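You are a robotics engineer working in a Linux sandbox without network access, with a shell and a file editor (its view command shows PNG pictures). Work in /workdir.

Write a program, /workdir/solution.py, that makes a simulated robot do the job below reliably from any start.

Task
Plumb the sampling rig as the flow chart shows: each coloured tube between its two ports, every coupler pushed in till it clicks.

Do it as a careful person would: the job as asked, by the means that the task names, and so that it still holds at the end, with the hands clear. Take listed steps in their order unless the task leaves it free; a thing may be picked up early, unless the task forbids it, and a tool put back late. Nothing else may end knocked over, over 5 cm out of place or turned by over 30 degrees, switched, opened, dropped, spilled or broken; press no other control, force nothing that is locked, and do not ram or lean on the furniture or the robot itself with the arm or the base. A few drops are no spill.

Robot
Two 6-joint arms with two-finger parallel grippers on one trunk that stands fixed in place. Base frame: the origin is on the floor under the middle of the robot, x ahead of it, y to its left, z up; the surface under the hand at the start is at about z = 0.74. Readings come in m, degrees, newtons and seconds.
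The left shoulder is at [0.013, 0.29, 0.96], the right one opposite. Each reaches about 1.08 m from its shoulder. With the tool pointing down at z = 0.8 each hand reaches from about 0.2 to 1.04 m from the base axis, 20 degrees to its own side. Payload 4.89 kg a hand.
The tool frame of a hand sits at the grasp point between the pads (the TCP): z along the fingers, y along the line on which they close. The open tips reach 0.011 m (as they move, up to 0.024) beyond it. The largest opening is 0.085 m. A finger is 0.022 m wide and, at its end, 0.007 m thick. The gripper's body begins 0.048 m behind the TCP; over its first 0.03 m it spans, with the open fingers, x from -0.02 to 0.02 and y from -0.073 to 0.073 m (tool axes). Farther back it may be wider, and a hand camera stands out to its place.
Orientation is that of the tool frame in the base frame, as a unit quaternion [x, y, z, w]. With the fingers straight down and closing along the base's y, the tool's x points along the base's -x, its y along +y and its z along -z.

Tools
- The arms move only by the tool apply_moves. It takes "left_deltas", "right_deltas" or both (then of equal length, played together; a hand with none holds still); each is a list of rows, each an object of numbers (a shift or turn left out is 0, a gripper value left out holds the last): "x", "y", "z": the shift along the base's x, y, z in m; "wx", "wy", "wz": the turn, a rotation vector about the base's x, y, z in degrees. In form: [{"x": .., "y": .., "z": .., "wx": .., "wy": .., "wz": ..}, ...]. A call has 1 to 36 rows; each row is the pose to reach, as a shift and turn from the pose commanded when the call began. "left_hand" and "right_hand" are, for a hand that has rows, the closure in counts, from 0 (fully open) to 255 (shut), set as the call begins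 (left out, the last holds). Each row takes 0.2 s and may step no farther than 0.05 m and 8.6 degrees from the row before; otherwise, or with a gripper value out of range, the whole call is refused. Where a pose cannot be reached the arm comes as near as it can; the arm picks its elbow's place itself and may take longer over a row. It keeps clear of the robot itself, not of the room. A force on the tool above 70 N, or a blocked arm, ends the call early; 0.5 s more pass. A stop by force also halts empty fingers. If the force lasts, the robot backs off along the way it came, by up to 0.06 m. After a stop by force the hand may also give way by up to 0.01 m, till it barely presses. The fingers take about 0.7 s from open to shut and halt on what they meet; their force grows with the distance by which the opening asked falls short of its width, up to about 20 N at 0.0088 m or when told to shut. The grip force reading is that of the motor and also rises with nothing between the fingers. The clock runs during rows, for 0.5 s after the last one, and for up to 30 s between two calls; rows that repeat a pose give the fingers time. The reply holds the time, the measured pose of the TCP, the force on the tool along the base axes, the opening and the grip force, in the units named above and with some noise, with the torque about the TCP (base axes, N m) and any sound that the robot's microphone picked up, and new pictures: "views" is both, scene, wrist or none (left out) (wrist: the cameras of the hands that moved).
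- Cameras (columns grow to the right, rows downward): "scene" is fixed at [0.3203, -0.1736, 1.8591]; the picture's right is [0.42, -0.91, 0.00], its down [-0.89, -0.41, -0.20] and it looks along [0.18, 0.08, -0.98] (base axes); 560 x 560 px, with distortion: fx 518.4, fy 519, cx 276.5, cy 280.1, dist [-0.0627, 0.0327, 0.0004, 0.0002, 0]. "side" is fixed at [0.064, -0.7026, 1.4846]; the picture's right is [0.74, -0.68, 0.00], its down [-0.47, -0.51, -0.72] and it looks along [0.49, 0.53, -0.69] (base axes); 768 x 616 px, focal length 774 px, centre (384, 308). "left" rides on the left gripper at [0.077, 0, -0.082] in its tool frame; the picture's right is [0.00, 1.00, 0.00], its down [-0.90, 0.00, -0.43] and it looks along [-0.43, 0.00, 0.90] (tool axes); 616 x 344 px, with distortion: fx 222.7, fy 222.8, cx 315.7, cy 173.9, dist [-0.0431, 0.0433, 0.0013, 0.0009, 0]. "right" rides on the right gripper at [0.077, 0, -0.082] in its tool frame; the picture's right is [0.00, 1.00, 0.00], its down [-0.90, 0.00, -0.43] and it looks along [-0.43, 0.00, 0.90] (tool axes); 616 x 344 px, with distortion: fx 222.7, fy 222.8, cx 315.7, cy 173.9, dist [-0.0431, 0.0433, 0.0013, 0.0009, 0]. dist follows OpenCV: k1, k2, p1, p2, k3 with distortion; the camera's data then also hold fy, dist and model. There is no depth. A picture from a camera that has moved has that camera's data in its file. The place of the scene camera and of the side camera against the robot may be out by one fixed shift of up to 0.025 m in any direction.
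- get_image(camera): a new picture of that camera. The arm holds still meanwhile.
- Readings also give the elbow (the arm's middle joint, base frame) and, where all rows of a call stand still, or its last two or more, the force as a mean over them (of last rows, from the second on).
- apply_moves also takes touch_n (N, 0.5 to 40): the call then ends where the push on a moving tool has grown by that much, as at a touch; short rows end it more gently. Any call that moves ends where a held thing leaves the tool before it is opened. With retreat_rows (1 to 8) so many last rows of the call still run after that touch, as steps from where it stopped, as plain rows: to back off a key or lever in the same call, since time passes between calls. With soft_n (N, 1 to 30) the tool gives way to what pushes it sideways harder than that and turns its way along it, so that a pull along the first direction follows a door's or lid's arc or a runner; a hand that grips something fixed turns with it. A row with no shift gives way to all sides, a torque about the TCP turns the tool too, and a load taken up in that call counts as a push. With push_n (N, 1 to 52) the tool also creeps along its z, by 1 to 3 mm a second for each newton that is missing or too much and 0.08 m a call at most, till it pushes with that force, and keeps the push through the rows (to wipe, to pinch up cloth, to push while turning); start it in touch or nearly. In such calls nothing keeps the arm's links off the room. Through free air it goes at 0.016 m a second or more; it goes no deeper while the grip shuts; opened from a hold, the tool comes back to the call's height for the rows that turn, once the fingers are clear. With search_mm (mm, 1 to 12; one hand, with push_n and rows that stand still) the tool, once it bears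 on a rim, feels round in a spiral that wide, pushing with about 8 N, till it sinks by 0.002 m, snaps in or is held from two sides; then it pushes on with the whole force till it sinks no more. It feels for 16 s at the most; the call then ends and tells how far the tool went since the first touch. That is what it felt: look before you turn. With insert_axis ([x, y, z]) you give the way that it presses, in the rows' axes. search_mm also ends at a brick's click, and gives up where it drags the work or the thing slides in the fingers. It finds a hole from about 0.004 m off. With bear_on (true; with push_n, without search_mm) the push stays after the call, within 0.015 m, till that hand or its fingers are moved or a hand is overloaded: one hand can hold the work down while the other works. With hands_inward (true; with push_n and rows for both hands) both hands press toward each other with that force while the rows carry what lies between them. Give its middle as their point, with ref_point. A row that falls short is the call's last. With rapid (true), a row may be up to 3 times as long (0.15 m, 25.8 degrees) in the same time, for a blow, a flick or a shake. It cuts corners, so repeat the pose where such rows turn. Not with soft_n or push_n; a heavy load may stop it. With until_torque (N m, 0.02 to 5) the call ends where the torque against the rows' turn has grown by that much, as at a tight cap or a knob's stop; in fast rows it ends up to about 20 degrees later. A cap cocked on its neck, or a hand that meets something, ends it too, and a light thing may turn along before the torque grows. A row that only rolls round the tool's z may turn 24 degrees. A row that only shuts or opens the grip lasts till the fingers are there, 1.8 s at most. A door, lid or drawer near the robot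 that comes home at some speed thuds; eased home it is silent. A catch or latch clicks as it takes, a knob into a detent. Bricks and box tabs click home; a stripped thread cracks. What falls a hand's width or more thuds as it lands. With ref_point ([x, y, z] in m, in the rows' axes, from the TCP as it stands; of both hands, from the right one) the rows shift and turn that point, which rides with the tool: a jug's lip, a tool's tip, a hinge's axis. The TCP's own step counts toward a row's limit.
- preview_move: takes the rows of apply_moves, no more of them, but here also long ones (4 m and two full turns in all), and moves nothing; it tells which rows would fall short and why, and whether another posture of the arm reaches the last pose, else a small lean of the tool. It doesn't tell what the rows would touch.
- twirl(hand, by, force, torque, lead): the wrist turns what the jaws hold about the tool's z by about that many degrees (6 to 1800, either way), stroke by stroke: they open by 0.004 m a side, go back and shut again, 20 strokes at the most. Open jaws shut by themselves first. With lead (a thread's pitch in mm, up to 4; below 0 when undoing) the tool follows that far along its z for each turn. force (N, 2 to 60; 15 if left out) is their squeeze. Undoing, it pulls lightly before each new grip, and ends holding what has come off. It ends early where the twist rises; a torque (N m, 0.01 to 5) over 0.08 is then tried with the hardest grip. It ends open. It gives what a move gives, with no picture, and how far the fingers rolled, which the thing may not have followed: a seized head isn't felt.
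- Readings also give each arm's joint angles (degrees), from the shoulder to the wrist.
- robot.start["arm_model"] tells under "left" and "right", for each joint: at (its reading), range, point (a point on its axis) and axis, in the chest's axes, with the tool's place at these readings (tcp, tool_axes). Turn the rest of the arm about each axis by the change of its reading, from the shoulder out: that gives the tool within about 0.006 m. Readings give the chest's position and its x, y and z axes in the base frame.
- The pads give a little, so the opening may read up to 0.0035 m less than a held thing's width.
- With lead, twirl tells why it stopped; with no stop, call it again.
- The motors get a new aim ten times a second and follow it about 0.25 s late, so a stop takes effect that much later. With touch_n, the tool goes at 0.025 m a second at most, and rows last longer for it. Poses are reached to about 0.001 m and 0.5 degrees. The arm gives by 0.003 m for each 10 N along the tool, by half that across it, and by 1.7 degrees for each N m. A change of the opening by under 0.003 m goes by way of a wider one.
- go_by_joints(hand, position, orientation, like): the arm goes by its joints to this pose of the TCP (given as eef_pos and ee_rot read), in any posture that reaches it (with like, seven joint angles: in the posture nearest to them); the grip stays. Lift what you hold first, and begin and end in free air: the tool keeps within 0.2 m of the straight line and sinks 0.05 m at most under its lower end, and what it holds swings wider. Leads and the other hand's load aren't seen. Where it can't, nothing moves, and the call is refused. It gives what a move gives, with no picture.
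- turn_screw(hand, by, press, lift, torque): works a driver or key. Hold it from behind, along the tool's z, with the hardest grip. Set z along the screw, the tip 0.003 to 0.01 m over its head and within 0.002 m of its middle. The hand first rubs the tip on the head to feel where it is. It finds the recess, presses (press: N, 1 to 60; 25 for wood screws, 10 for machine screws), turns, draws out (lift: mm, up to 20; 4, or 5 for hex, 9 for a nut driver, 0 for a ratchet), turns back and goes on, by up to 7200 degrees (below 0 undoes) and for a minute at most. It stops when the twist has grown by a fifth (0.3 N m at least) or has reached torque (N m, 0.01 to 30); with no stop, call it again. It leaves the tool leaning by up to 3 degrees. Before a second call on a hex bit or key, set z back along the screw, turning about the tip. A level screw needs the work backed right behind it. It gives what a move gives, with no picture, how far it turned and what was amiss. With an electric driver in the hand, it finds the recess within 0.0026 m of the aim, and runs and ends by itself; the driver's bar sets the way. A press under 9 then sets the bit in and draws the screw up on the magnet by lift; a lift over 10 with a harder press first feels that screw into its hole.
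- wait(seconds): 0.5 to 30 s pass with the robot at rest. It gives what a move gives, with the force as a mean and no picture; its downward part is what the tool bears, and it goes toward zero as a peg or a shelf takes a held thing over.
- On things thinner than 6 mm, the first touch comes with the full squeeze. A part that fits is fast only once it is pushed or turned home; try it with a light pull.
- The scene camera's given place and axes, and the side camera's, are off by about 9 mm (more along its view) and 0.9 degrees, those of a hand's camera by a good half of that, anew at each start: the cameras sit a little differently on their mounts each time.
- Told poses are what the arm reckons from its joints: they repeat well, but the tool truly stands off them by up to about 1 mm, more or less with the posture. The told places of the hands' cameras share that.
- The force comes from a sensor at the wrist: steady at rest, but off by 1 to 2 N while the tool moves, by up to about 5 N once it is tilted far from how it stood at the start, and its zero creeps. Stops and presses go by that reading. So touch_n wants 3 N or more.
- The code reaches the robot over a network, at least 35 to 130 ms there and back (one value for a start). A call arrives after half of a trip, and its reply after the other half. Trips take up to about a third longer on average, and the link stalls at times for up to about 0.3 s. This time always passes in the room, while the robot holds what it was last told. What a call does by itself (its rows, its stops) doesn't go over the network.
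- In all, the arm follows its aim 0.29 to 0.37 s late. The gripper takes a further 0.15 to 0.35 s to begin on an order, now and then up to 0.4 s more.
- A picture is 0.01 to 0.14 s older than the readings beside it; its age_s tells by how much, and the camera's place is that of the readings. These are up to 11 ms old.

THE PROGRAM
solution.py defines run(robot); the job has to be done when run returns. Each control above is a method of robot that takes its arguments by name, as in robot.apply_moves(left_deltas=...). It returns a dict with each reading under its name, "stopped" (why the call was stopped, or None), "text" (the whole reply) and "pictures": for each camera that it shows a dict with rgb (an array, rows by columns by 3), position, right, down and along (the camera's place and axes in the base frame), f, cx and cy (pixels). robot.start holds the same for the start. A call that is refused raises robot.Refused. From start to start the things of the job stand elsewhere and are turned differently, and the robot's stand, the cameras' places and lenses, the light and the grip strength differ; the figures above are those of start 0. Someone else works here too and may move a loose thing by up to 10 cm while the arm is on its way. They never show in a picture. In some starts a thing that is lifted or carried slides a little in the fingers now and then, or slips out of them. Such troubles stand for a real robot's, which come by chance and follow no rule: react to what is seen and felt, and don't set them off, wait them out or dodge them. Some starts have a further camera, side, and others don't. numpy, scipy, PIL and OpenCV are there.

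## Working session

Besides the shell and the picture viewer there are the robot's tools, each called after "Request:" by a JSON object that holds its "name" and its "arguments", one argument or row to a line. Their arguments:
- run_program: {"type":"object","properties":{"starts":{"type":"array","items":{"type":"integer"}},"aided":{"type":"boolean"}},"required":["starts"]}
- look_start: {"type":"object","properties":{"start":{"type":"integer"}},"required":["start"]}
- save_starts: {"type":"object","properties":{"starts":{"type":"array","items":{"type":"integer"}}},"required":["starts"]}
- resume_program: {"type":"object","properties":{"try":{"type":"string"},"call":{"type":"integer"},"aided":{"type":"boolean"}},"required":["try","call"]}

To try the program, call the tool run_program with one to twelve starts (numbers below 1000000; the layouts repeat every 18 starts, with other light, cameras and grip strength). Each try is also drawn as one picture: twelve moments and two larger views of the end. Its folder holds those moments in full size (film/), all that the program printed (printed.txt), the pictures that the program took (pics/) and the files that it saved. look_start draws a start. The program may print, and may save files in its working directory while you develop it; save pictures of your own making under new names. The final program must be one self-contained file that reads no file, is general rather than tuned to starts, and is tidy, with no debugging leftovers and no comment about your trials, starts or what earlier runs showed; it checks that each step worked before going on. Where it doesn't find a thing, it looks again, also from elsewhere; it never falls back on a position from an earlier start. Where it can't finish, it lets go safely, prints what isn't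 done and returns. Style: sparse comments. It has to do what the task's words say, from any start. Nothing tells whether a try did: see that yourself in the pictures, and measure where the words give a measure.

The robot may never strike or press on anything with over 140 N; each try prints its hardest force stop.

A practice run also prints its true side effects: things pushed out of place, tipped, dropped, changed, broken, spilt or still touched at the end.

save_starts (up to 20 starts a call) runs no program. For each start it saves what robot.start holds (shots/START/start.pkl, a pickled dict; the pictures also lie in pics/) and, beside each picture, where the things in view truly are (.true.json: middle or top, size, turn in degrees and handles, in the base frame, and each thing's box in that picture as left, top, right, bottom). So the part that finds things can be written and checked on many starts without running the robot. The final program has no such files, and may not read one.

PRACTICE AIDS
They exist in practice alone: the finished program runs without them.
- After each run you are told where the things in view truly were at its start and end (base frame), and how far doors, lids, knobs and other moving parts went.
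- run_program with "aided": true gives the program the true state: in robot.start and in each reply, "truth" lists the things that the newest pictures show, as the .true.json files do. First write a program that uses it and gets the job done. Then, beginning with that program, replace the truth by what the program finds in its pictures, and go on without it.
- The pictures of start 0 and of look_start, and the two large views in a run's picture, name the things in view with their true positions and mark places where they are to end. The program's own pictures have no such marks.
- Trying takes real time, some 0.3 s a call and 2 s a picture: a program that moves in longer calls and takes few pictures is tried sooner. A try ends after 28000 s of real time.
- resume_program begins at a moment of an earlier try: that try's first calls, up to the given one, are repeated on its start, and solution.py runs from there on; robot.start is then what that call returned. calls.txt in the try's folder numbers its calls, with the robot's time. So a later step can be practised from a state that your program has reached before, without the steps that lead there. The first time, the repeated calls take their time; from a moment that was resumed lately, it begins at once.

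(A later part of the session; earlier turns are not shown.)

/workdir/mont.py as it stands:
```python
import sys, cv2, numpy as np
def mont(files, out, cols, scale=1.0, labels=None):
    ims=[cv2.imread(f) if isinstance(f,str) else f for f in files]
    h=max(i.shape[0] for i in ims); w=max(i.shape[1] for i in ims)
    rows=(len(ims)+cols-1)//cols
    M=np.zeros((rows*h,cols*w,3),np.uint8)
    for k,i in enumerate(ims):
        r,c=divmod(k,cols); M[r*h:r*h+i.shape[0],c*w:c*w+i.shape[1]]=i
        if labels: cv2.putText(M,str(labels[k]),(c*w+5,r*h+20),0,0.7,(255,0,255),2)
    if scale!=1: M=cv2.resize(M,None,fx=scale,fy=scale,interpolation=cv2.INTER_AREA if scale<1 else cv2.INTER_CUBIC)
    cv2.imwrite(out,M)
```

View /workdir/v/side0.png

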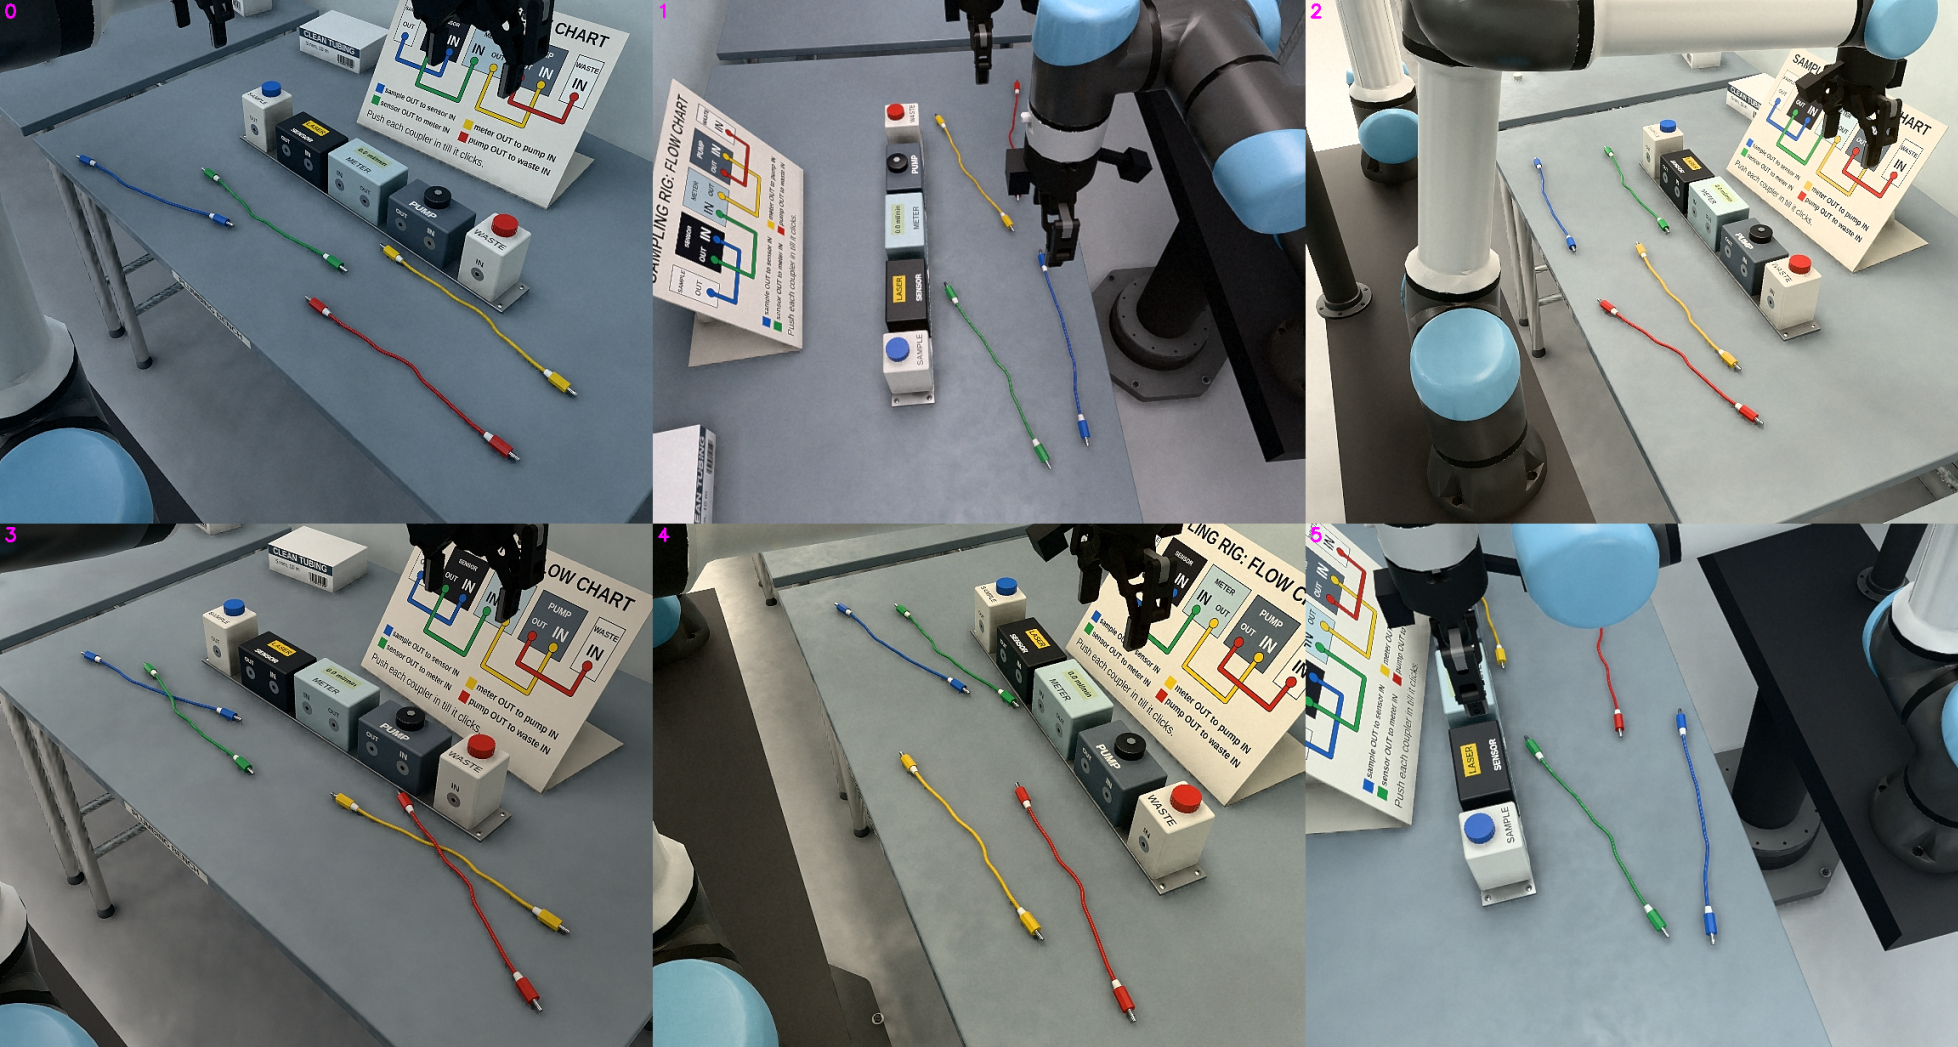

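View /workdir/v/side1.png

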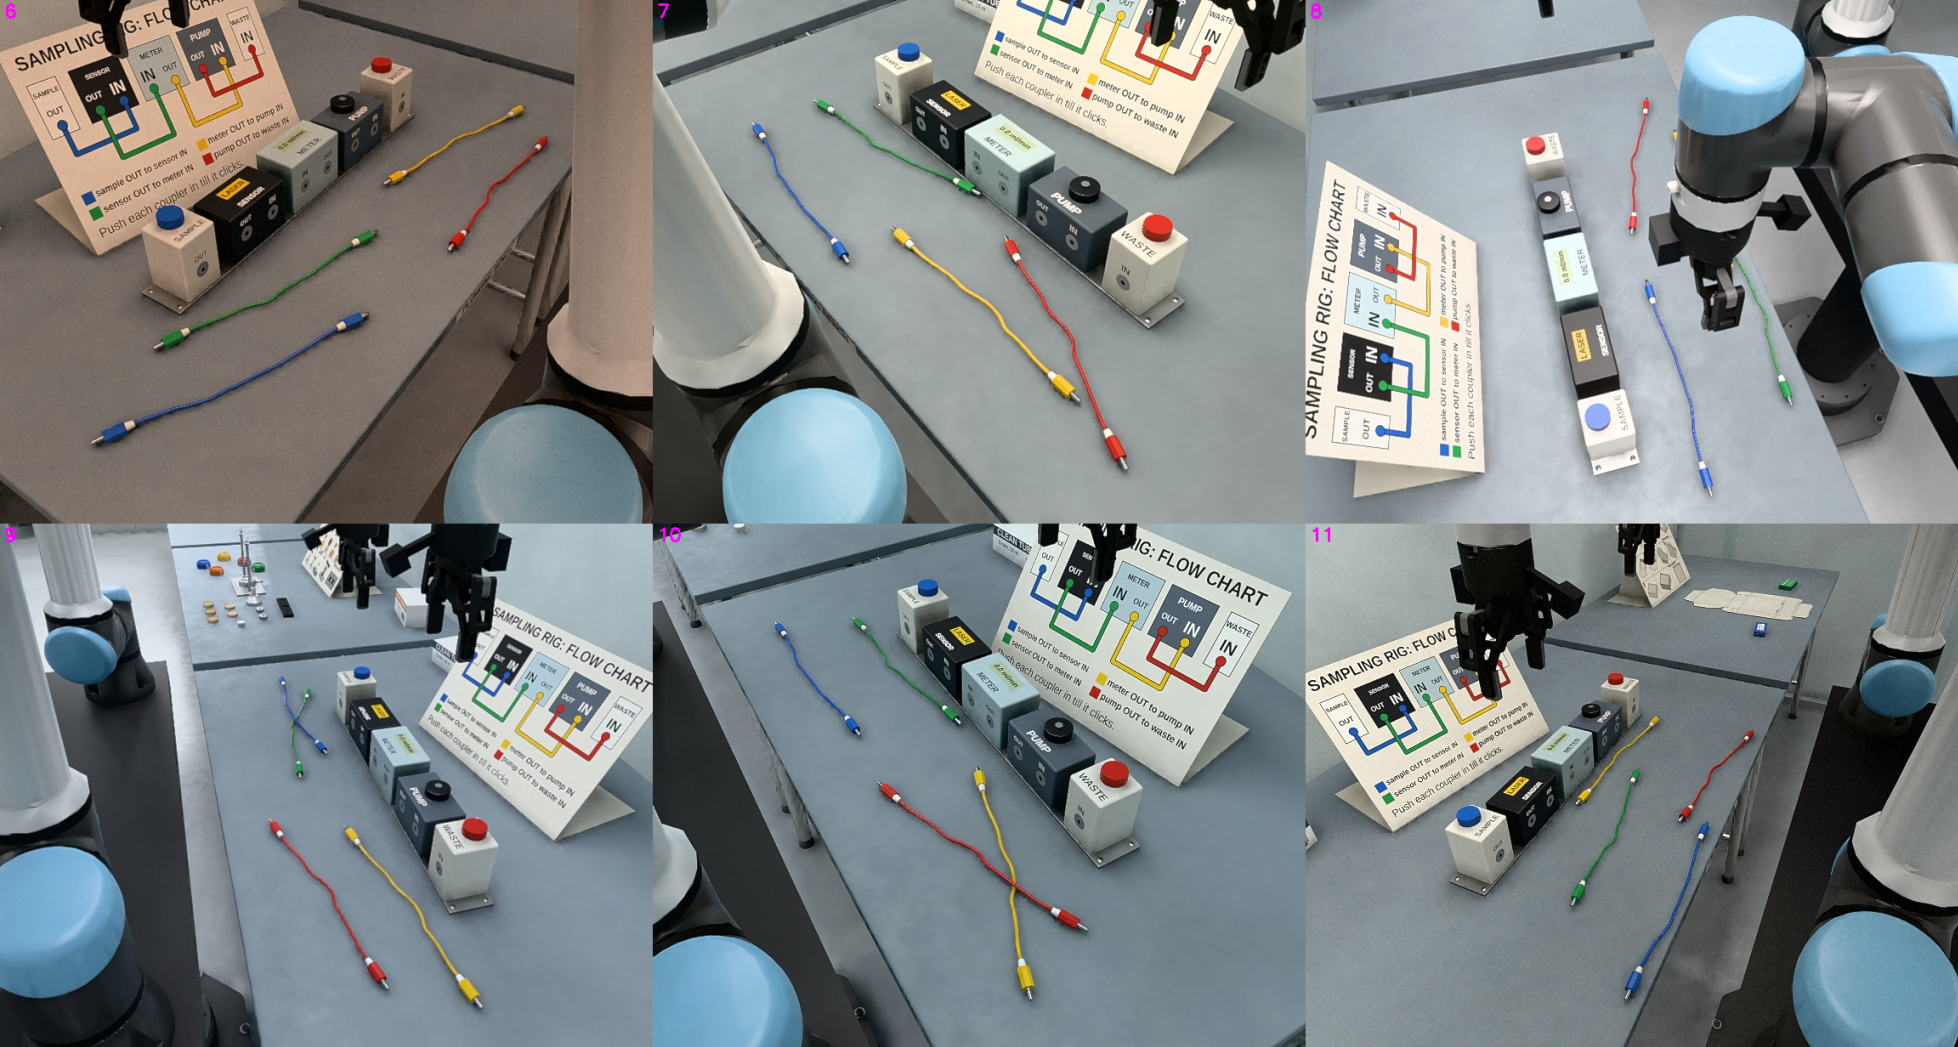

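View /workdir/v/side2.png

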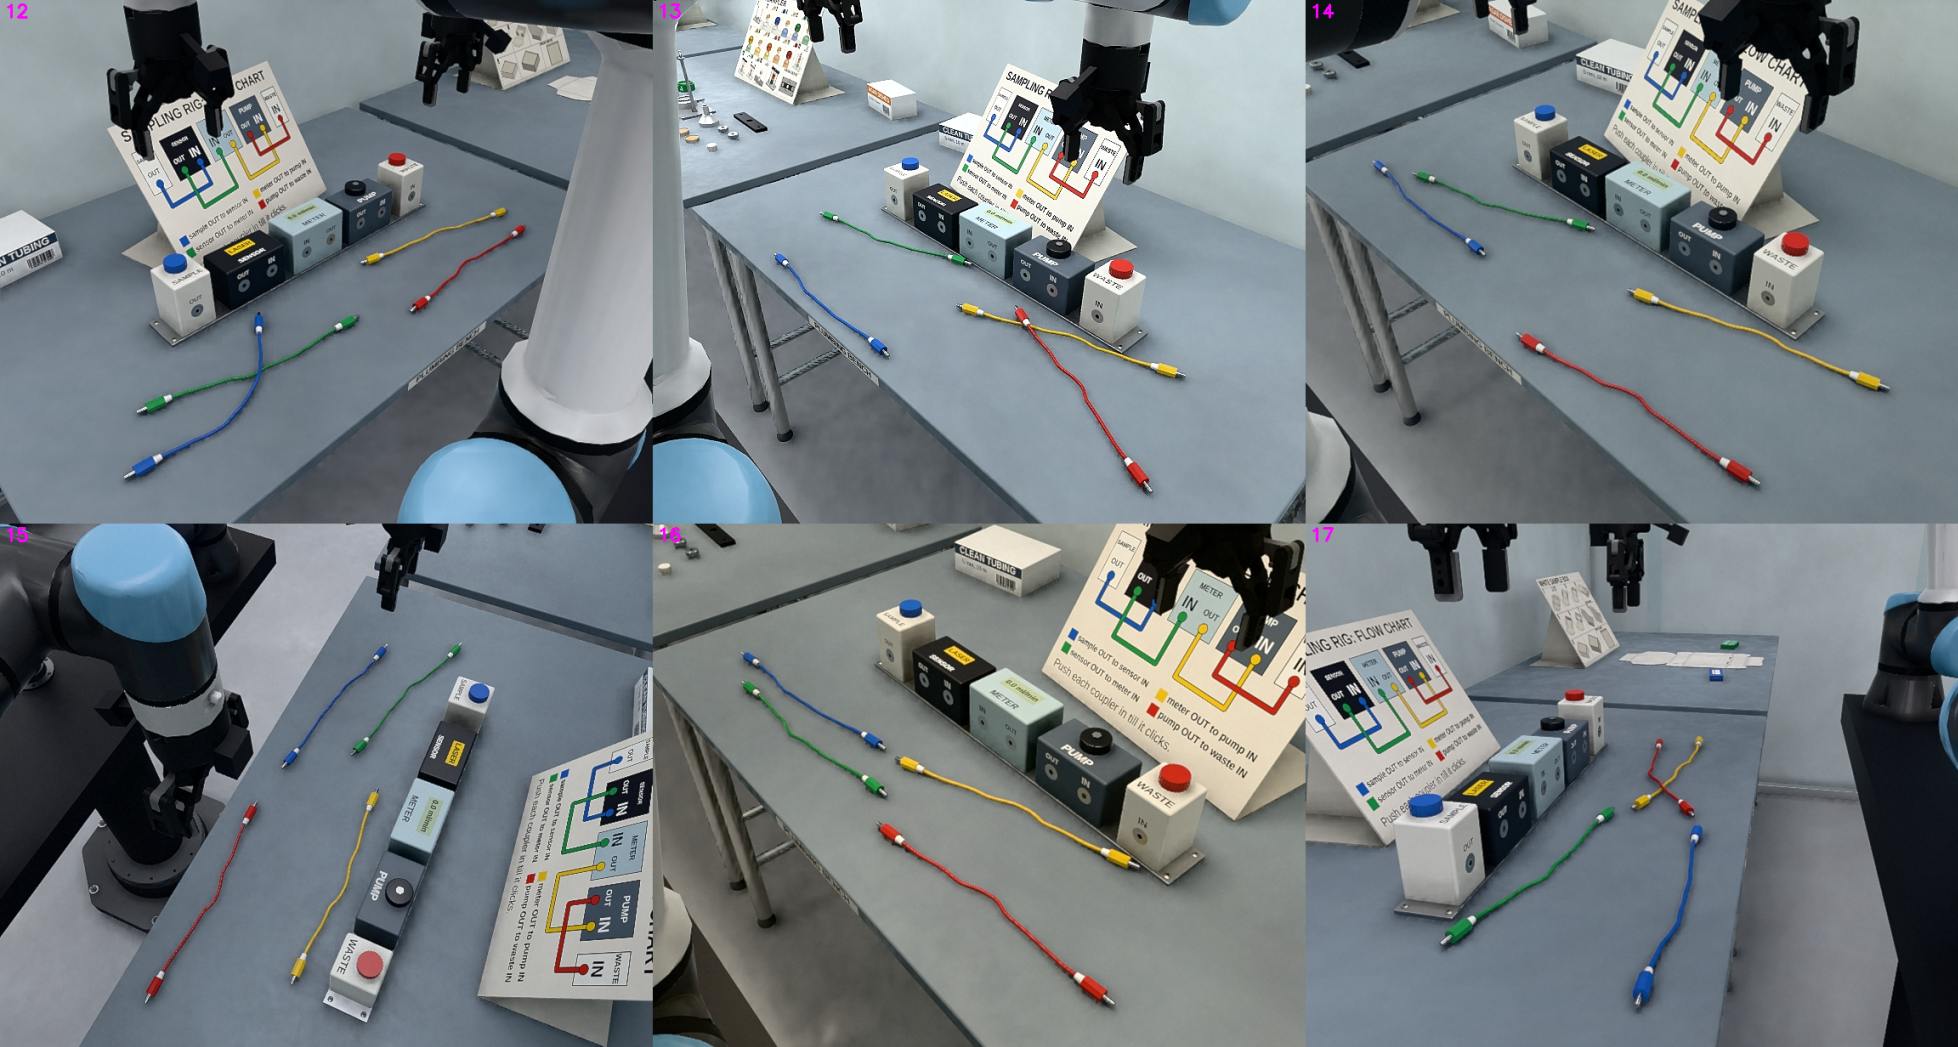

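```bash
cd /workdir; python3 -c "
from mont import *
r=range(18)
mont([f'shots/{s}/pics/000_scene.png' for s in r],f'v/scene.png',6,0.6,list(r))
mont([f'shots/{s}/pics/000_left.png' for s in r],f'v/left.png',3,1,list(r))
"
python3 -c "
import json
for s in range(20):
    seen={}
    for c in ['scene','side','left','right']:
        for t in json.load(open(f'shots/{s}/pics/000_{c}.true.json'))['things']:
            seen[(t['name'],tuple(t['centre']))]=t
    print(s, ' '.join(f\"{k[0][0]}{list(k[1])}/{t.get('yaw')}/{t.get('tilt')}\" for k,t in sorted(seen.items()) if 'coupler' in k[0]), set(k[0] for k in seen if 'tube' not in k[0]))
"
```

```text
0 b[0.414, 0.346, 0.747]/20.0/90 b[0.497, 0.03, 0.747]/18.0/90 g[0.559, 0.15, 0.747]/5.0/90 g[0.566, -0.176, 0.747]/5.0/90 r[0.485, -0.222, 0.747]/5.0/90 r[0.494, -0.548, 0.747]/6.0/90 y[0.628, -0.544, 0.747]/0.0/90 y[0.648, -0.219, 0.747]/0.0/90 set()
1 b[0.439, 0.482, 0.747]/8.0/90 b[0.456, 0.156, 0.747]/7.0/90 g[0.511, 0.512, 0.747]/26.0/90 g[0.636, 0.211, 0.747]/26.0/90 r[0.443, -0.341, 0.747]/-3.0/90 r[0.482, -0.017, 0.747]/-3.0/90 y[0.512, 0.061, 0.747]/25.0/90 y[0.633, -0.242, 0.747]/25.0/90 set()
2 b[0.332, 0.073, 0.747]/-1.0/90 b[0.357, 0.398, 0.747]/1.0/90 g[0.523, 0.059, 0.747]/3.0/90 g[0.526, 0.385, 0.747]/3.0/90 r[0.332, -0.125, 0.747]/21.0/90 r[0.443, -0.432, 0.747]/23.0/90 y[0.449, 0.003, 0.747]/0.0/90 y[0.469, -0.323, 0.747]/19.0/90 set()
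3 b[0.534, 0.413, 0.747]/18.0/90 b[0.606, 0.095, 0.747]/16.0/90 g[0.543, -0.021, 0.747]/8.0/90 g[0.588, 0.301, 0.747]/-99.0/87 r[0.526, -0.542, 0.747]/-12.0/90 r[0.657, -0.243, 0.747]/-114.0/87 y[0.596, -0.182, 0.747]/10.0/90 y[0.628, -0.506, 0.747]/4.0/90 {'flow chart'}
4 b[0.377, 0.472, 0.747]/26.0/90 b[0.494, 0.168, 0.747]/25.0/90 g[0.479, 0.422, 0.747]/18.0/90 g[0.557, 0.105, 0.747]/17.0/90 r[0.457, -0.42, 0.747]/-1.0/90 r[0.485, -0.095, 0.747]/-2.0/90 y[0.357, 0.032, 0.747]/12.0/90 y[0.404, -0.291, 0.747]/12.0/90 {'flow chart'}
5 b[0.307, 0.147, 0.747]/-7.0/90 b[0.368, 0.467, 0.747]/-6.0/90 g[0.432, 0.444, 0.747]/22.0/90 g[0.535, 0.135, 0.747]/22.0/90 r[0.353, -0.197, 0.747]/-4.0/90 r[0.401, 0.125, 0.747]/-5.0/90 y[0.553, -0.056, 0.747]/9.0/90 y[0.561, -0.383, 0.747]/13.0/90 {'flow chart'}
6 b[0.378, 0.146, 0.747]/-19.0/90 b[0.505, 0.447, 0.747]/-18.0/90 g[0.457, -0.007, 0.747]/-13.0/90 g[0.55, 0.306, 0.747]/-13.0/90 r[0.341, -0.401, 0.747]/4.0/90 r[0.341, -0.075, 0.747]/3.0/90 y[0.422, -0.48, 0.747]/-10.0/90 y[0.499, -0.163, 0.747]/-10.0/90 {'flow chart'}
7 b[0.293, -0.008, 0.747]/-4.0/90 b[0.335, 0.316, 0.747]/-2.0/90 g[0.455, 0.31, 0.747]/14.0/90 g[0.514, -0.011, 0.747]/14.0/90 r[0.367, -0.457, 0.747]/-16.0/90 r[0.481, -0.151, 0.747]/-17.0/90 y[0.375, -0.037, 0.747]/4.0/90 y[0.379, -0.363, 0.747]/4.0/90 {'sealed tubing carton', 'flow chart'}
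8 b[0.531, -0.013, 0.747]/3.0/90 b[0.535, 0.313, 0.747]/4.0/90 g[0.358, -0.108, 0.747]/2.0/90 g[0.368, 0.218, 0.747]/2.0/90 r[0.412, -0.471, 0.747]/-16.0/90 r[0.523, -0.164, 0.747]/-16.0/90 y[0.372, -0.359, 0.747]/3.0/90 y[0.377, -0.033, 0.747]/3.0/90 set()
9 b[0.436, 0.478, 0.747]/5.0/90 b[0.454, 0.155, 0.747]/-1.0/90 g[0.391, 0.088, 0.747]/-1.0/90 g[0.482, 0.398, 0.747]/-15.0/90 r[0.314, -0.068, 0.747]/17.0/90 r[0.388, -0.386, 0.747]/17.0/90 y[0.435, -0.119, 0.747]/14.0/90 y[0.493, -0.44, 0.747]/14.0/90 {'flow chart'}
10 b[0.338, 0.433, 0.747]/7.0/90 b[0.35, 0.107, 0.747]/6.0/90 g[0.475, 0.376, 0.747]/8.0/90 g[0.501, 0.051, 0.747]/8.0/90 r[0.34, -0.052, 0.747]/27.0/90 r[0.443, -0.362, 0.747]/-63.0/87 y[0.353, -0.402, 0.747]/-16.0/90 y[0.468, -0.097, 0.747]/-16.0/90 {'sealed tubing carton', 'flow chart'}
11 b[0.298, 0.356, 0.747]/6.0/90 b[0.304, 0.03, 0.747]/5.0/90 g[0.441, 0.252, 0.747]/12.0/90 g[0.485, -0.071, 0.747]/11.0/90 r[0.308, -0.322, 0.747]/-3.0/90 r[0.35, 0.002, 0.747]/-4.0/90 y[0.532, -0.288, 0.747]/0.0/90 y[0.55, 0.037, 0.747]/0.0/90 set()
12 b[0.459, 0.51, 0.747]/2.0/90 b[0.571, 0.235, 0.747]/-35.0/88 g[0.473, 0.129, 0.747]/-3.0/90 g[0.538, 0.447, 0.747]/-7.0/90 r[0.421, 0.009, 0.747]/5.0/90 r[0.429, -0.317, 0.747]/6.0/90 y[0.495, -0.347, 0.747]/-9.0/90 y[0.566, -0.029, 0.747]/-9.0/90 set()
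13 b[0.409, -0.106, 0.747]/2.0/90 b[0.416, 0.219, 0.747]/4.0/90 g[0.571, 0.305, 0.747]/20.0/90 g[0.662, -0.008, 0.747]/20.0/90 r[0.505, -0.51, 0.747]/-12.0/90 r[0.621, -0.205, 0.752]/33.0/92 y[0.575, -0.13, 0.747]/27.0/90 y[0.691, -0.435, 0.747]/25.0/90 set()
14 b[0.483, 0.152, 0.747]/1.0/90 b[0.497, 0.477, 0.747]/3.0/90 g[0.535, 0.39, 0.747]/22.0/90 g[0.639, 0.081, 0.747]/22.0/90 r[0.417, -0.069, 0.747]/11.0/90 r[0.458, -0.392, 0.747]/11.0/90 y[0.589, -0.11, 0.747]/19.0/90 y[0.678, -0.424, 0.747]/19.0/90 {'flow chart'}
15 b[0.44, 0.057, 0.747]/-7.0/90 b[0.497, 0.378, 0.747]/-5.0/90 g[0.548, 0.136, 0.747]/-12.0/90 g[0.639, 0.449, 0.747]/-12.0/90 r[0.426, -0.074, 0.747]/5.0/90 r[0.433, -0.4, 0.747]/5.0/90 y[0.614, 0.04, 0.747]/5.0/90 y[0.62, -0.286, 0.747]/5.0/90 set()
16 b[0.469, 0.409, 0.747]/11.0/90 b[0.506, 0.085, 0.747]/10.0/90 g[0.429, 0.327, 0.747]/8.0/90 g[0.452, 0.002, 0.747]/8.0/90 r[0.418, -0.083, 0.747]/10.0/90 r[0.452, -0.408, 0.747]/10.0/90 y[0.515, 0.01, 0.747]/20.0/90 y[0.61, -0.302, 0.747]/20.0/90 {'flow chart'}
17 b[0.395, 0.103, 0.747]/3.0/90 b[0.398, 0.429, 0.747]/5.0/90 g[0.534, 0.069, 0.747]/-9.0/90 g[0.606, 0.387, 0.747]/-9.0/90 r[0.42, 0.026, 0.747]/-57.0/87 r[0.523, -0.276, 0.747]/16.0/90 y[0.448, -0.306, 0.747]/10.0/90 y[0.494, 0.017, 0.747]/3.0/90 {'flow chart'}
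18 b[0.414, 0.346, 0.747]/20.0/90 b[0.497, 0.03, 0.747]/18.0/90 g[0.559, 0.15, 0.747]/5.0/90 g[0.566, -0.176, 0.747]/5.0/90 r[0.485, -0.222, 0.747]/5.0/90 r[0.494, -0.548, 0.747]/6.0/90 y[0.628, -0.544, 0.747]/0.0/90 y[0.648, -0.219, 0.747]/0.0/90 set()
19 b[0.439, 0.482, 0.747]/8.0/90 b[0.456, 0.156, 0.747]/7.0/90 g[0.511, 0.512, 0.747]/26.0/90 g[0.636, 0.211, 0.747]/26.0/90 r[0.443, -0.341, 0.747]/-3.0/90 r[0.482, -0.017, 0.747]/-3.0/90 y[0.512, 0.061, 0.747]/25.0/90 y[0.633, -0.242, 0.747]/25.0/90 set()
```

View /workdir/v/scene.png

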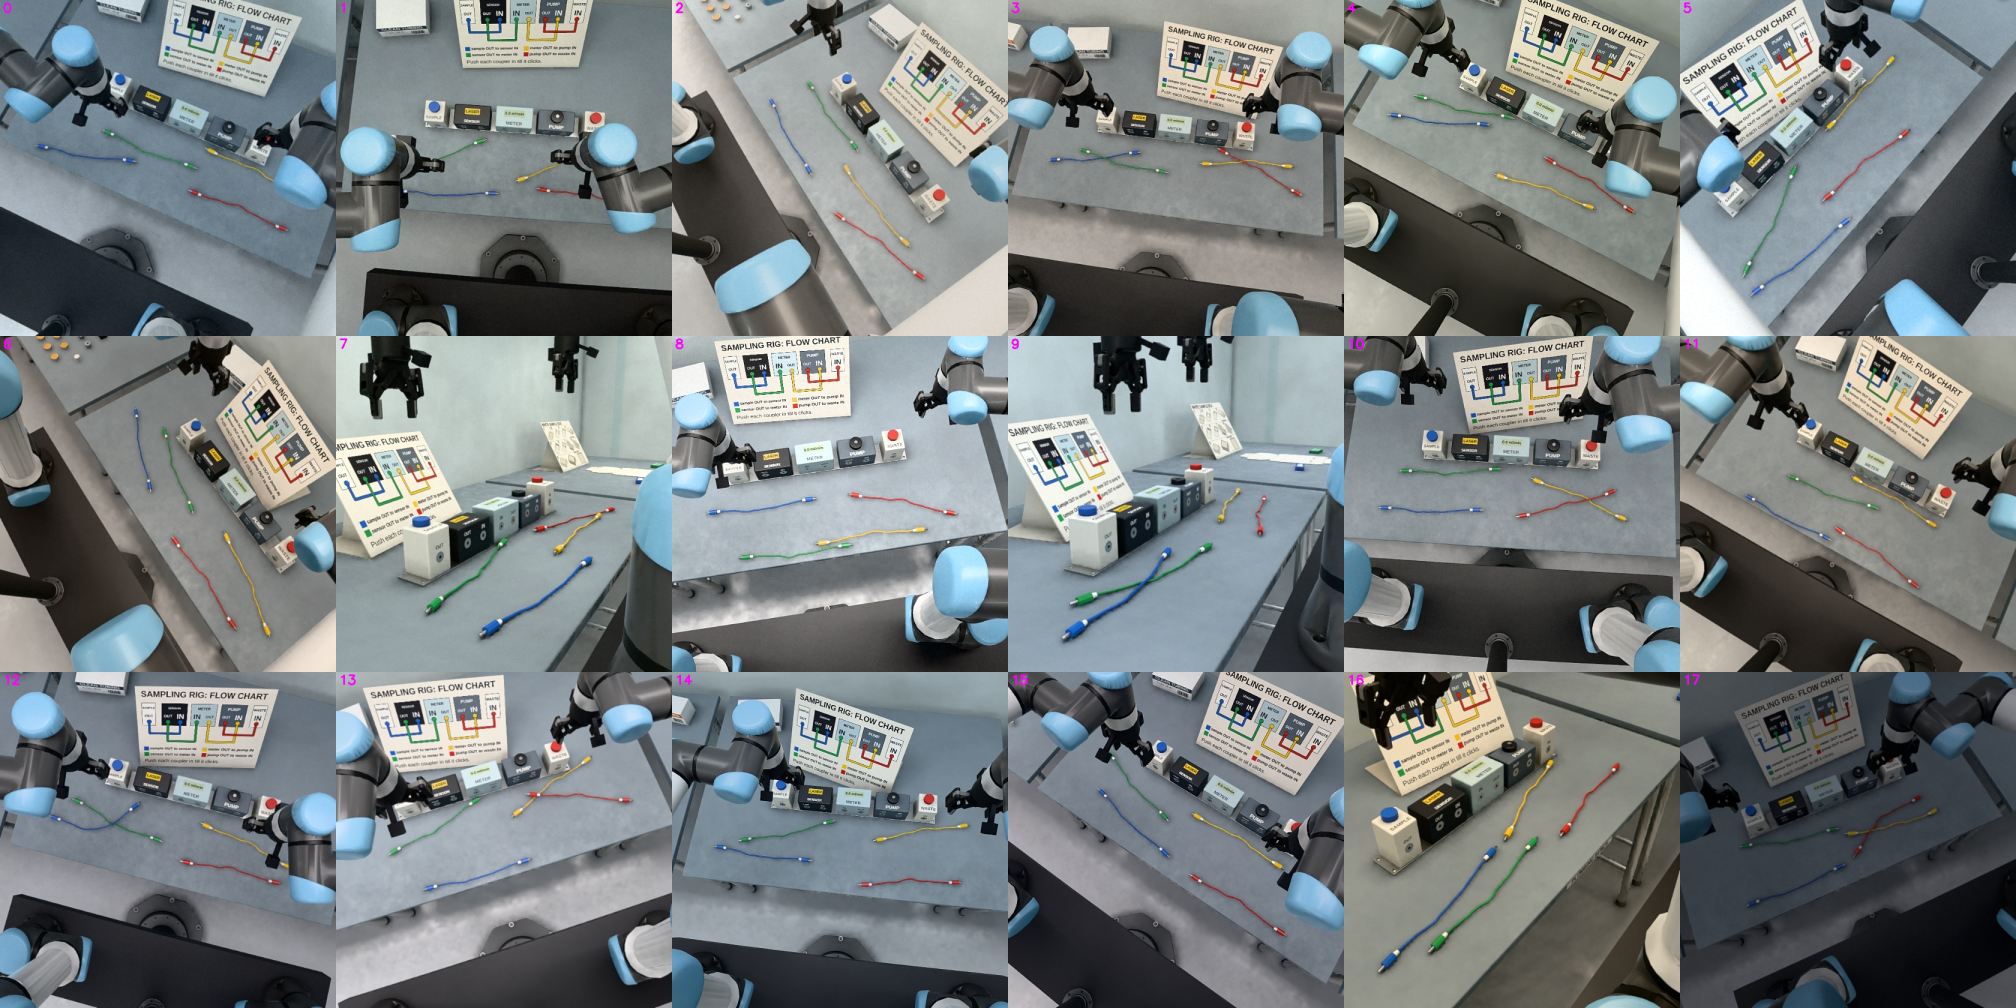

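View /workdir/v/left.png

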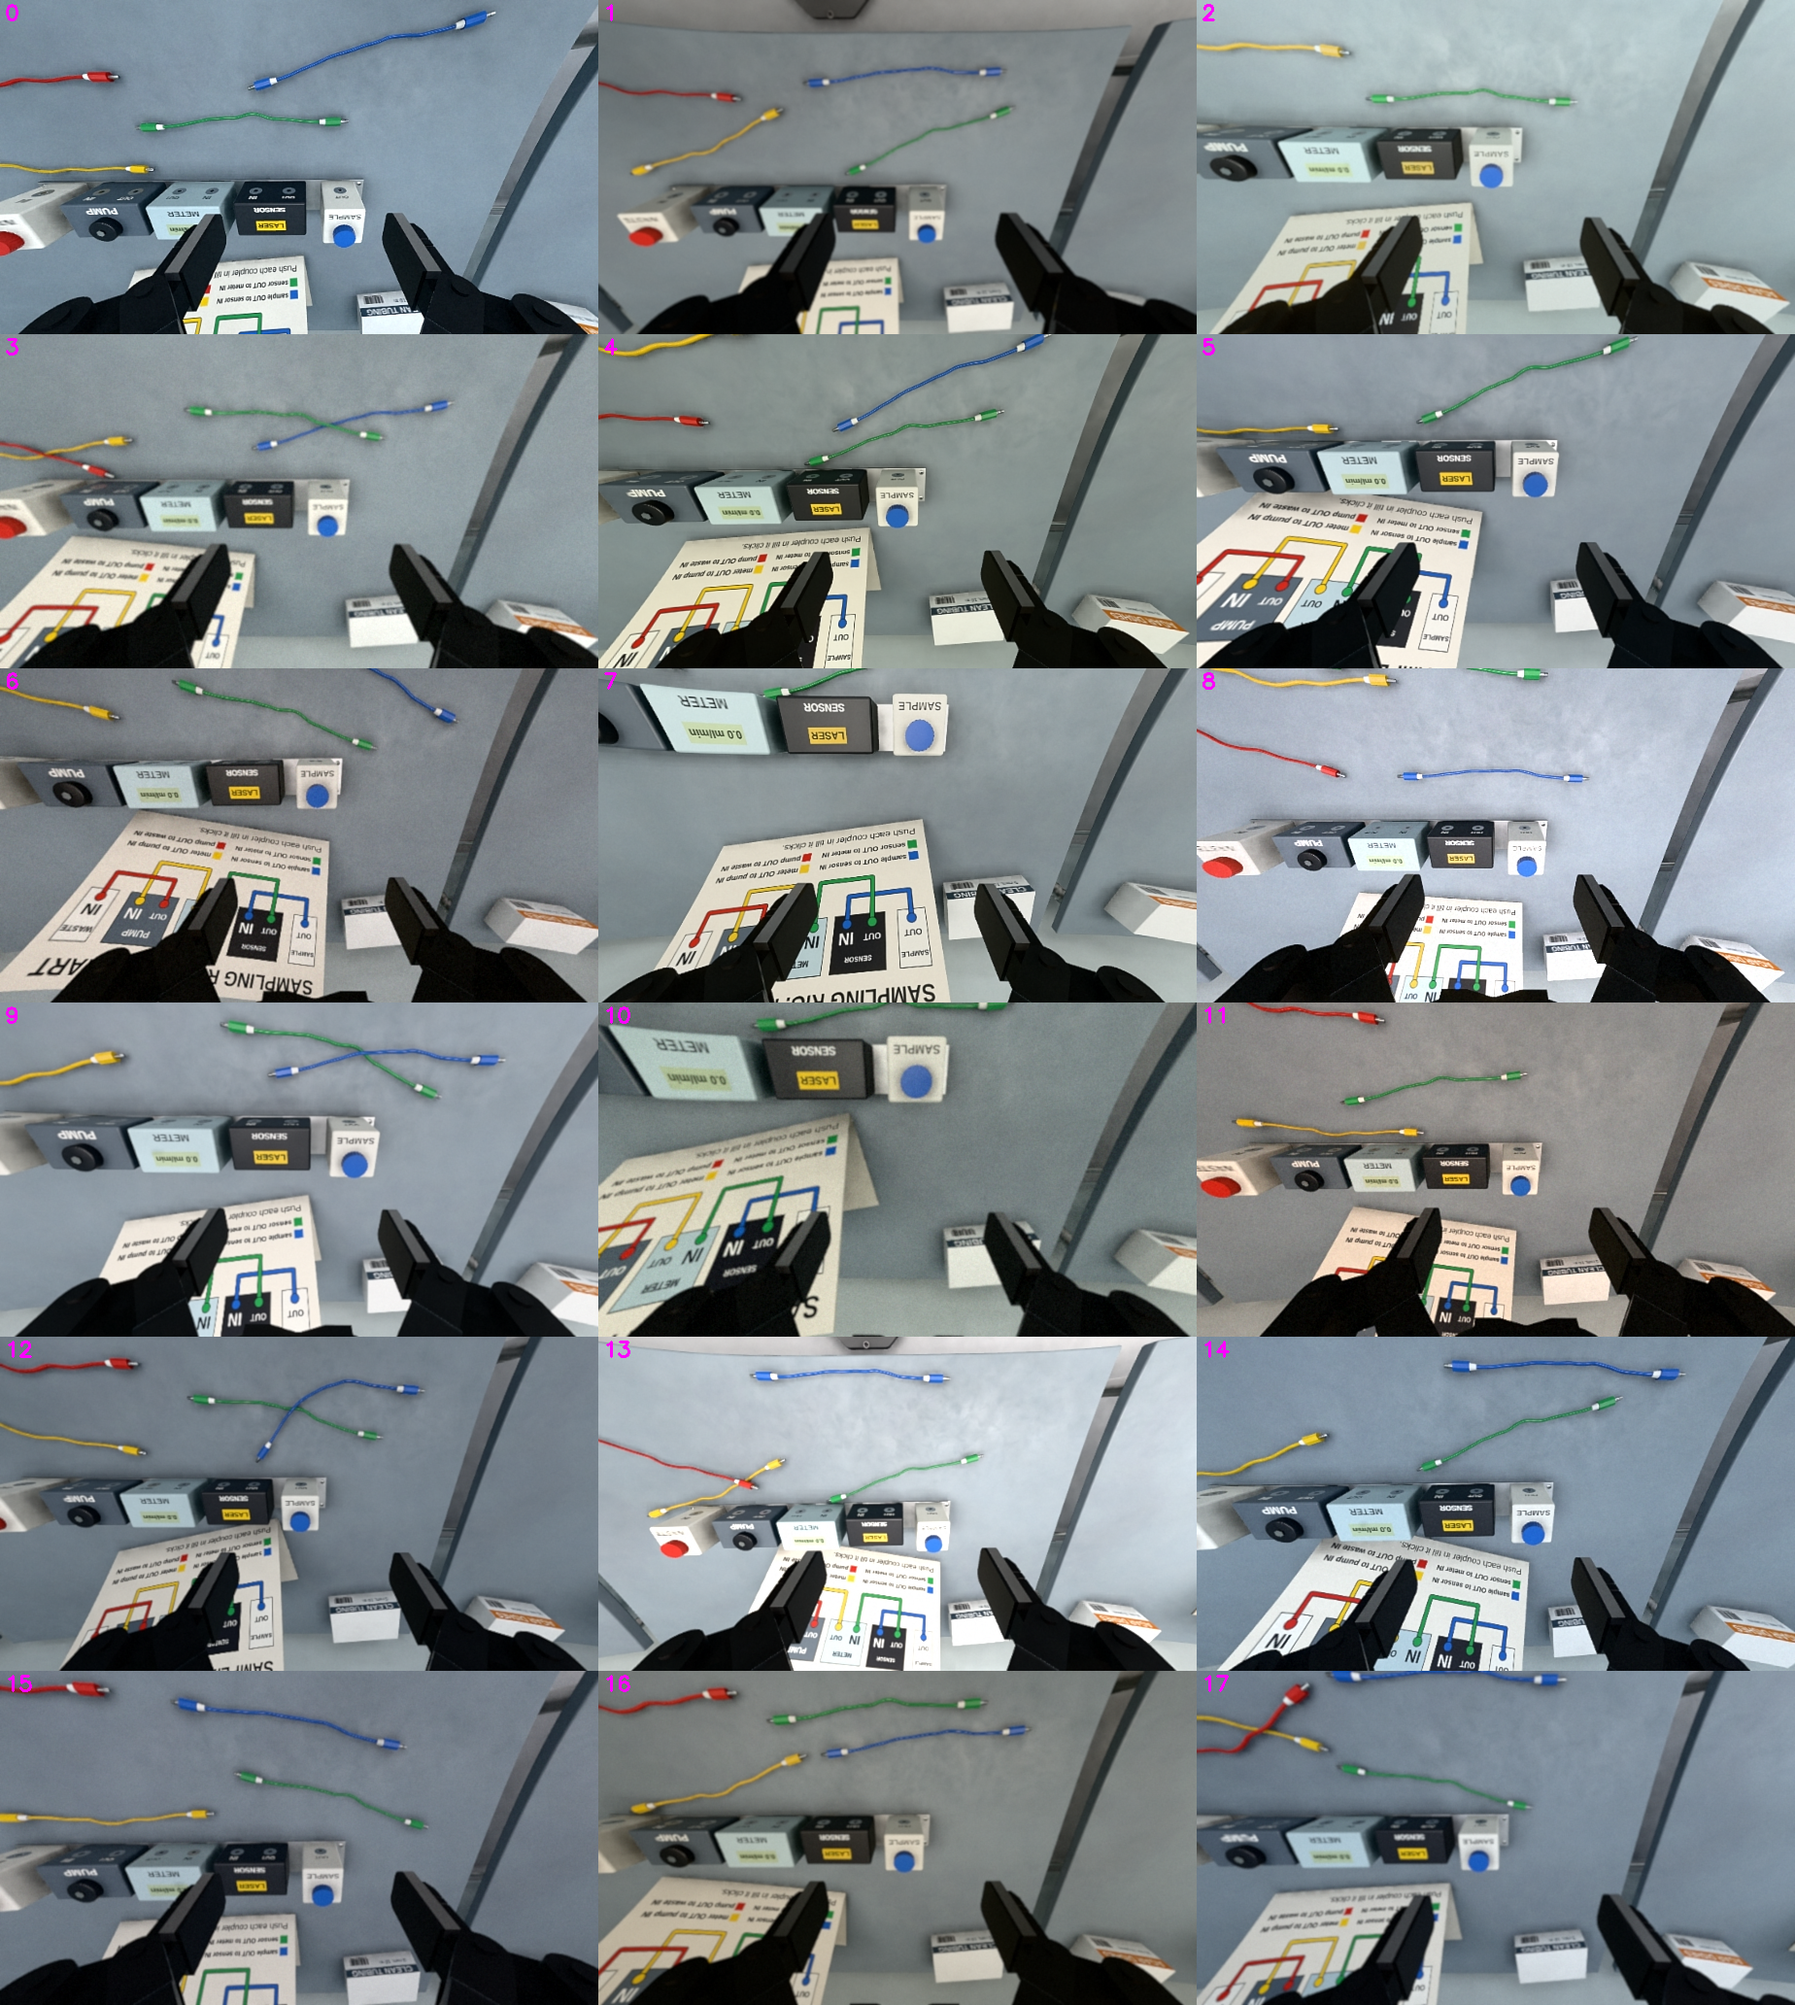

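```bash
cd /workdir; mkdir -p dev; cat > dev/base0.py <<'E'
import numpy as np, pickle, cv2
from scipy.spatial.transform import Rotation as Rot
DOWN = Rot.from_quat([0,1,0,0])
def orient(yaw, tilt=0):
    return Rot.from_euler('z',yaw,degrees=True)*Rot.from_euler('y',-tilt,degrees=True)*DOWN
LOG=[]
class Arm:
    def __init__(s, robot, name):
        s.robot=robot; s.n=name; s.r=robot.start; s.sync()
        x=s.R.apply([0,1,0]); s.yaw=np.degrees(np.arctan2(-x[0],x[1]))
        z=Rot.from_euler('z',-s.yaw,degrees=True).apply(s.R.apply([0,0,1])); s.tilt=np.degrees(np.arctan2(z[0],-z[2]))
    def sync(s):
        s.p=np.array(s.r[s.n+'_eef_pos']); s.R=Rot.from_quat(s.r[s.n+'_ee_rot'])
    def rows(s, poses):
        out=[]
        for p,R in poses:
            w=(R*s.R.inv()).as_rotvec(degrees=True); d=p-s.p
            out.append(dict(x=float(d[0]),y=float(d[1]),z=float(d[2]),wx=float(w[0]),wy=float(w[1]),wz=float(w[2])))
        return out
    def go(s,p=None,yaw=None,tilt=None,grip=None,step=0.04,hold=0,show=False,**kw):
        p=s.p.copy() if p is None else np.array(p,float); yaw=s.yaw if yaw is None else yaw; tilt=s.tilt if tilt is None else tilt
        n=int(max(1,np.ceil(np.linalg.norm(p-s.p)/step),np.ceil(np.hypot(yaw-s.yaw,tilt-s.tilt)/7.5)))
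        poses=[(s.p+(p-s.p)*k/n, orient(s.yaw+(yaw-s.yaw)*k/n, s.tilt+(tilt-s.tilt)*k/n)) for k in range(1,n+1)]
        poses+=[poses[-1]]*hold
        while poses:
            part,poses=poses[:36],poses[36:]
            a={s.n+'_deltas':s.rows(part)}
            if grip is not None: a[s.n+'_hand']=grip
            s.r=s.robot.apply_moves(**a,**kw)
            s.p,s.R=part[-1]
        s.yaw,s.tilt=yaw,tilt
        if show or s.r['stopped']: print(s.r['text'])
        else: print(s.n,s.r['clock'],np.round(p,4),s.r[s.n+'_eef_pos'],s.r[s.n+'_wrist_force'],s.r[s.n+'_opening'],s.r[s.n+'_joint angles'])
        if s.r['stopped'] or 'push_n' in kw: s.sync()
        return s.r
    def shot(s,tag,cam=None):
        r=s.robot.get_image(camera=cam or s.n)
        LOG.append((tag,r)); pickle.dump(LOG,open('log.pkl','wb'))
        return r
E
cat dev/base0.py > solution.py; cat >> solution.py <<'E'
def run(robot):
    L=Arm(robot,'left'); R=Arm(robot,'right')
    R.go([0.45,-0.65,1.1],show=True)
    r=R.shot('t'); print({k:v for k,v in r.items() if k!='pictures'})
    for y in (0.14,0.05,-0.05,-0.16,-0.27):
        for (x,z,yaw,tilt,dy) in ((0.62,0.83,0,35,0),(0.62,0.86,-35,20,0.05),(0.62,0.86,25,20,-0.04),(0.66,0.90,0,0,0)):
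            L.go([x,y+dy,z],yaw,tilt,hold=1); L.shot('rig')
    L.go([0.55,0.1,0.95],0,0); L.shot('over')
    L.go([0.414,0.346,0.85],110,0); L.shot('c')
    L.go([0.414,0.346,0.80],110,15); L.shot('c')
    L.go([0.414,0.346,0.77],110,15); L.shot('c')
    L.go([0.414,0.346,0.80],20,0); L.shot('c')
    L.go([0.414+0.04,0.346+0.015,0.775],20,0); L.shot('c')
    L.go([0.414,0.346,0.85],0,0)
    for g in (100,150,180,200,255):
        L.go(grip=g,hold=3); L.shot('g%d'%g)
    L.shot('side','side')
E
```

```text
(no output)
```

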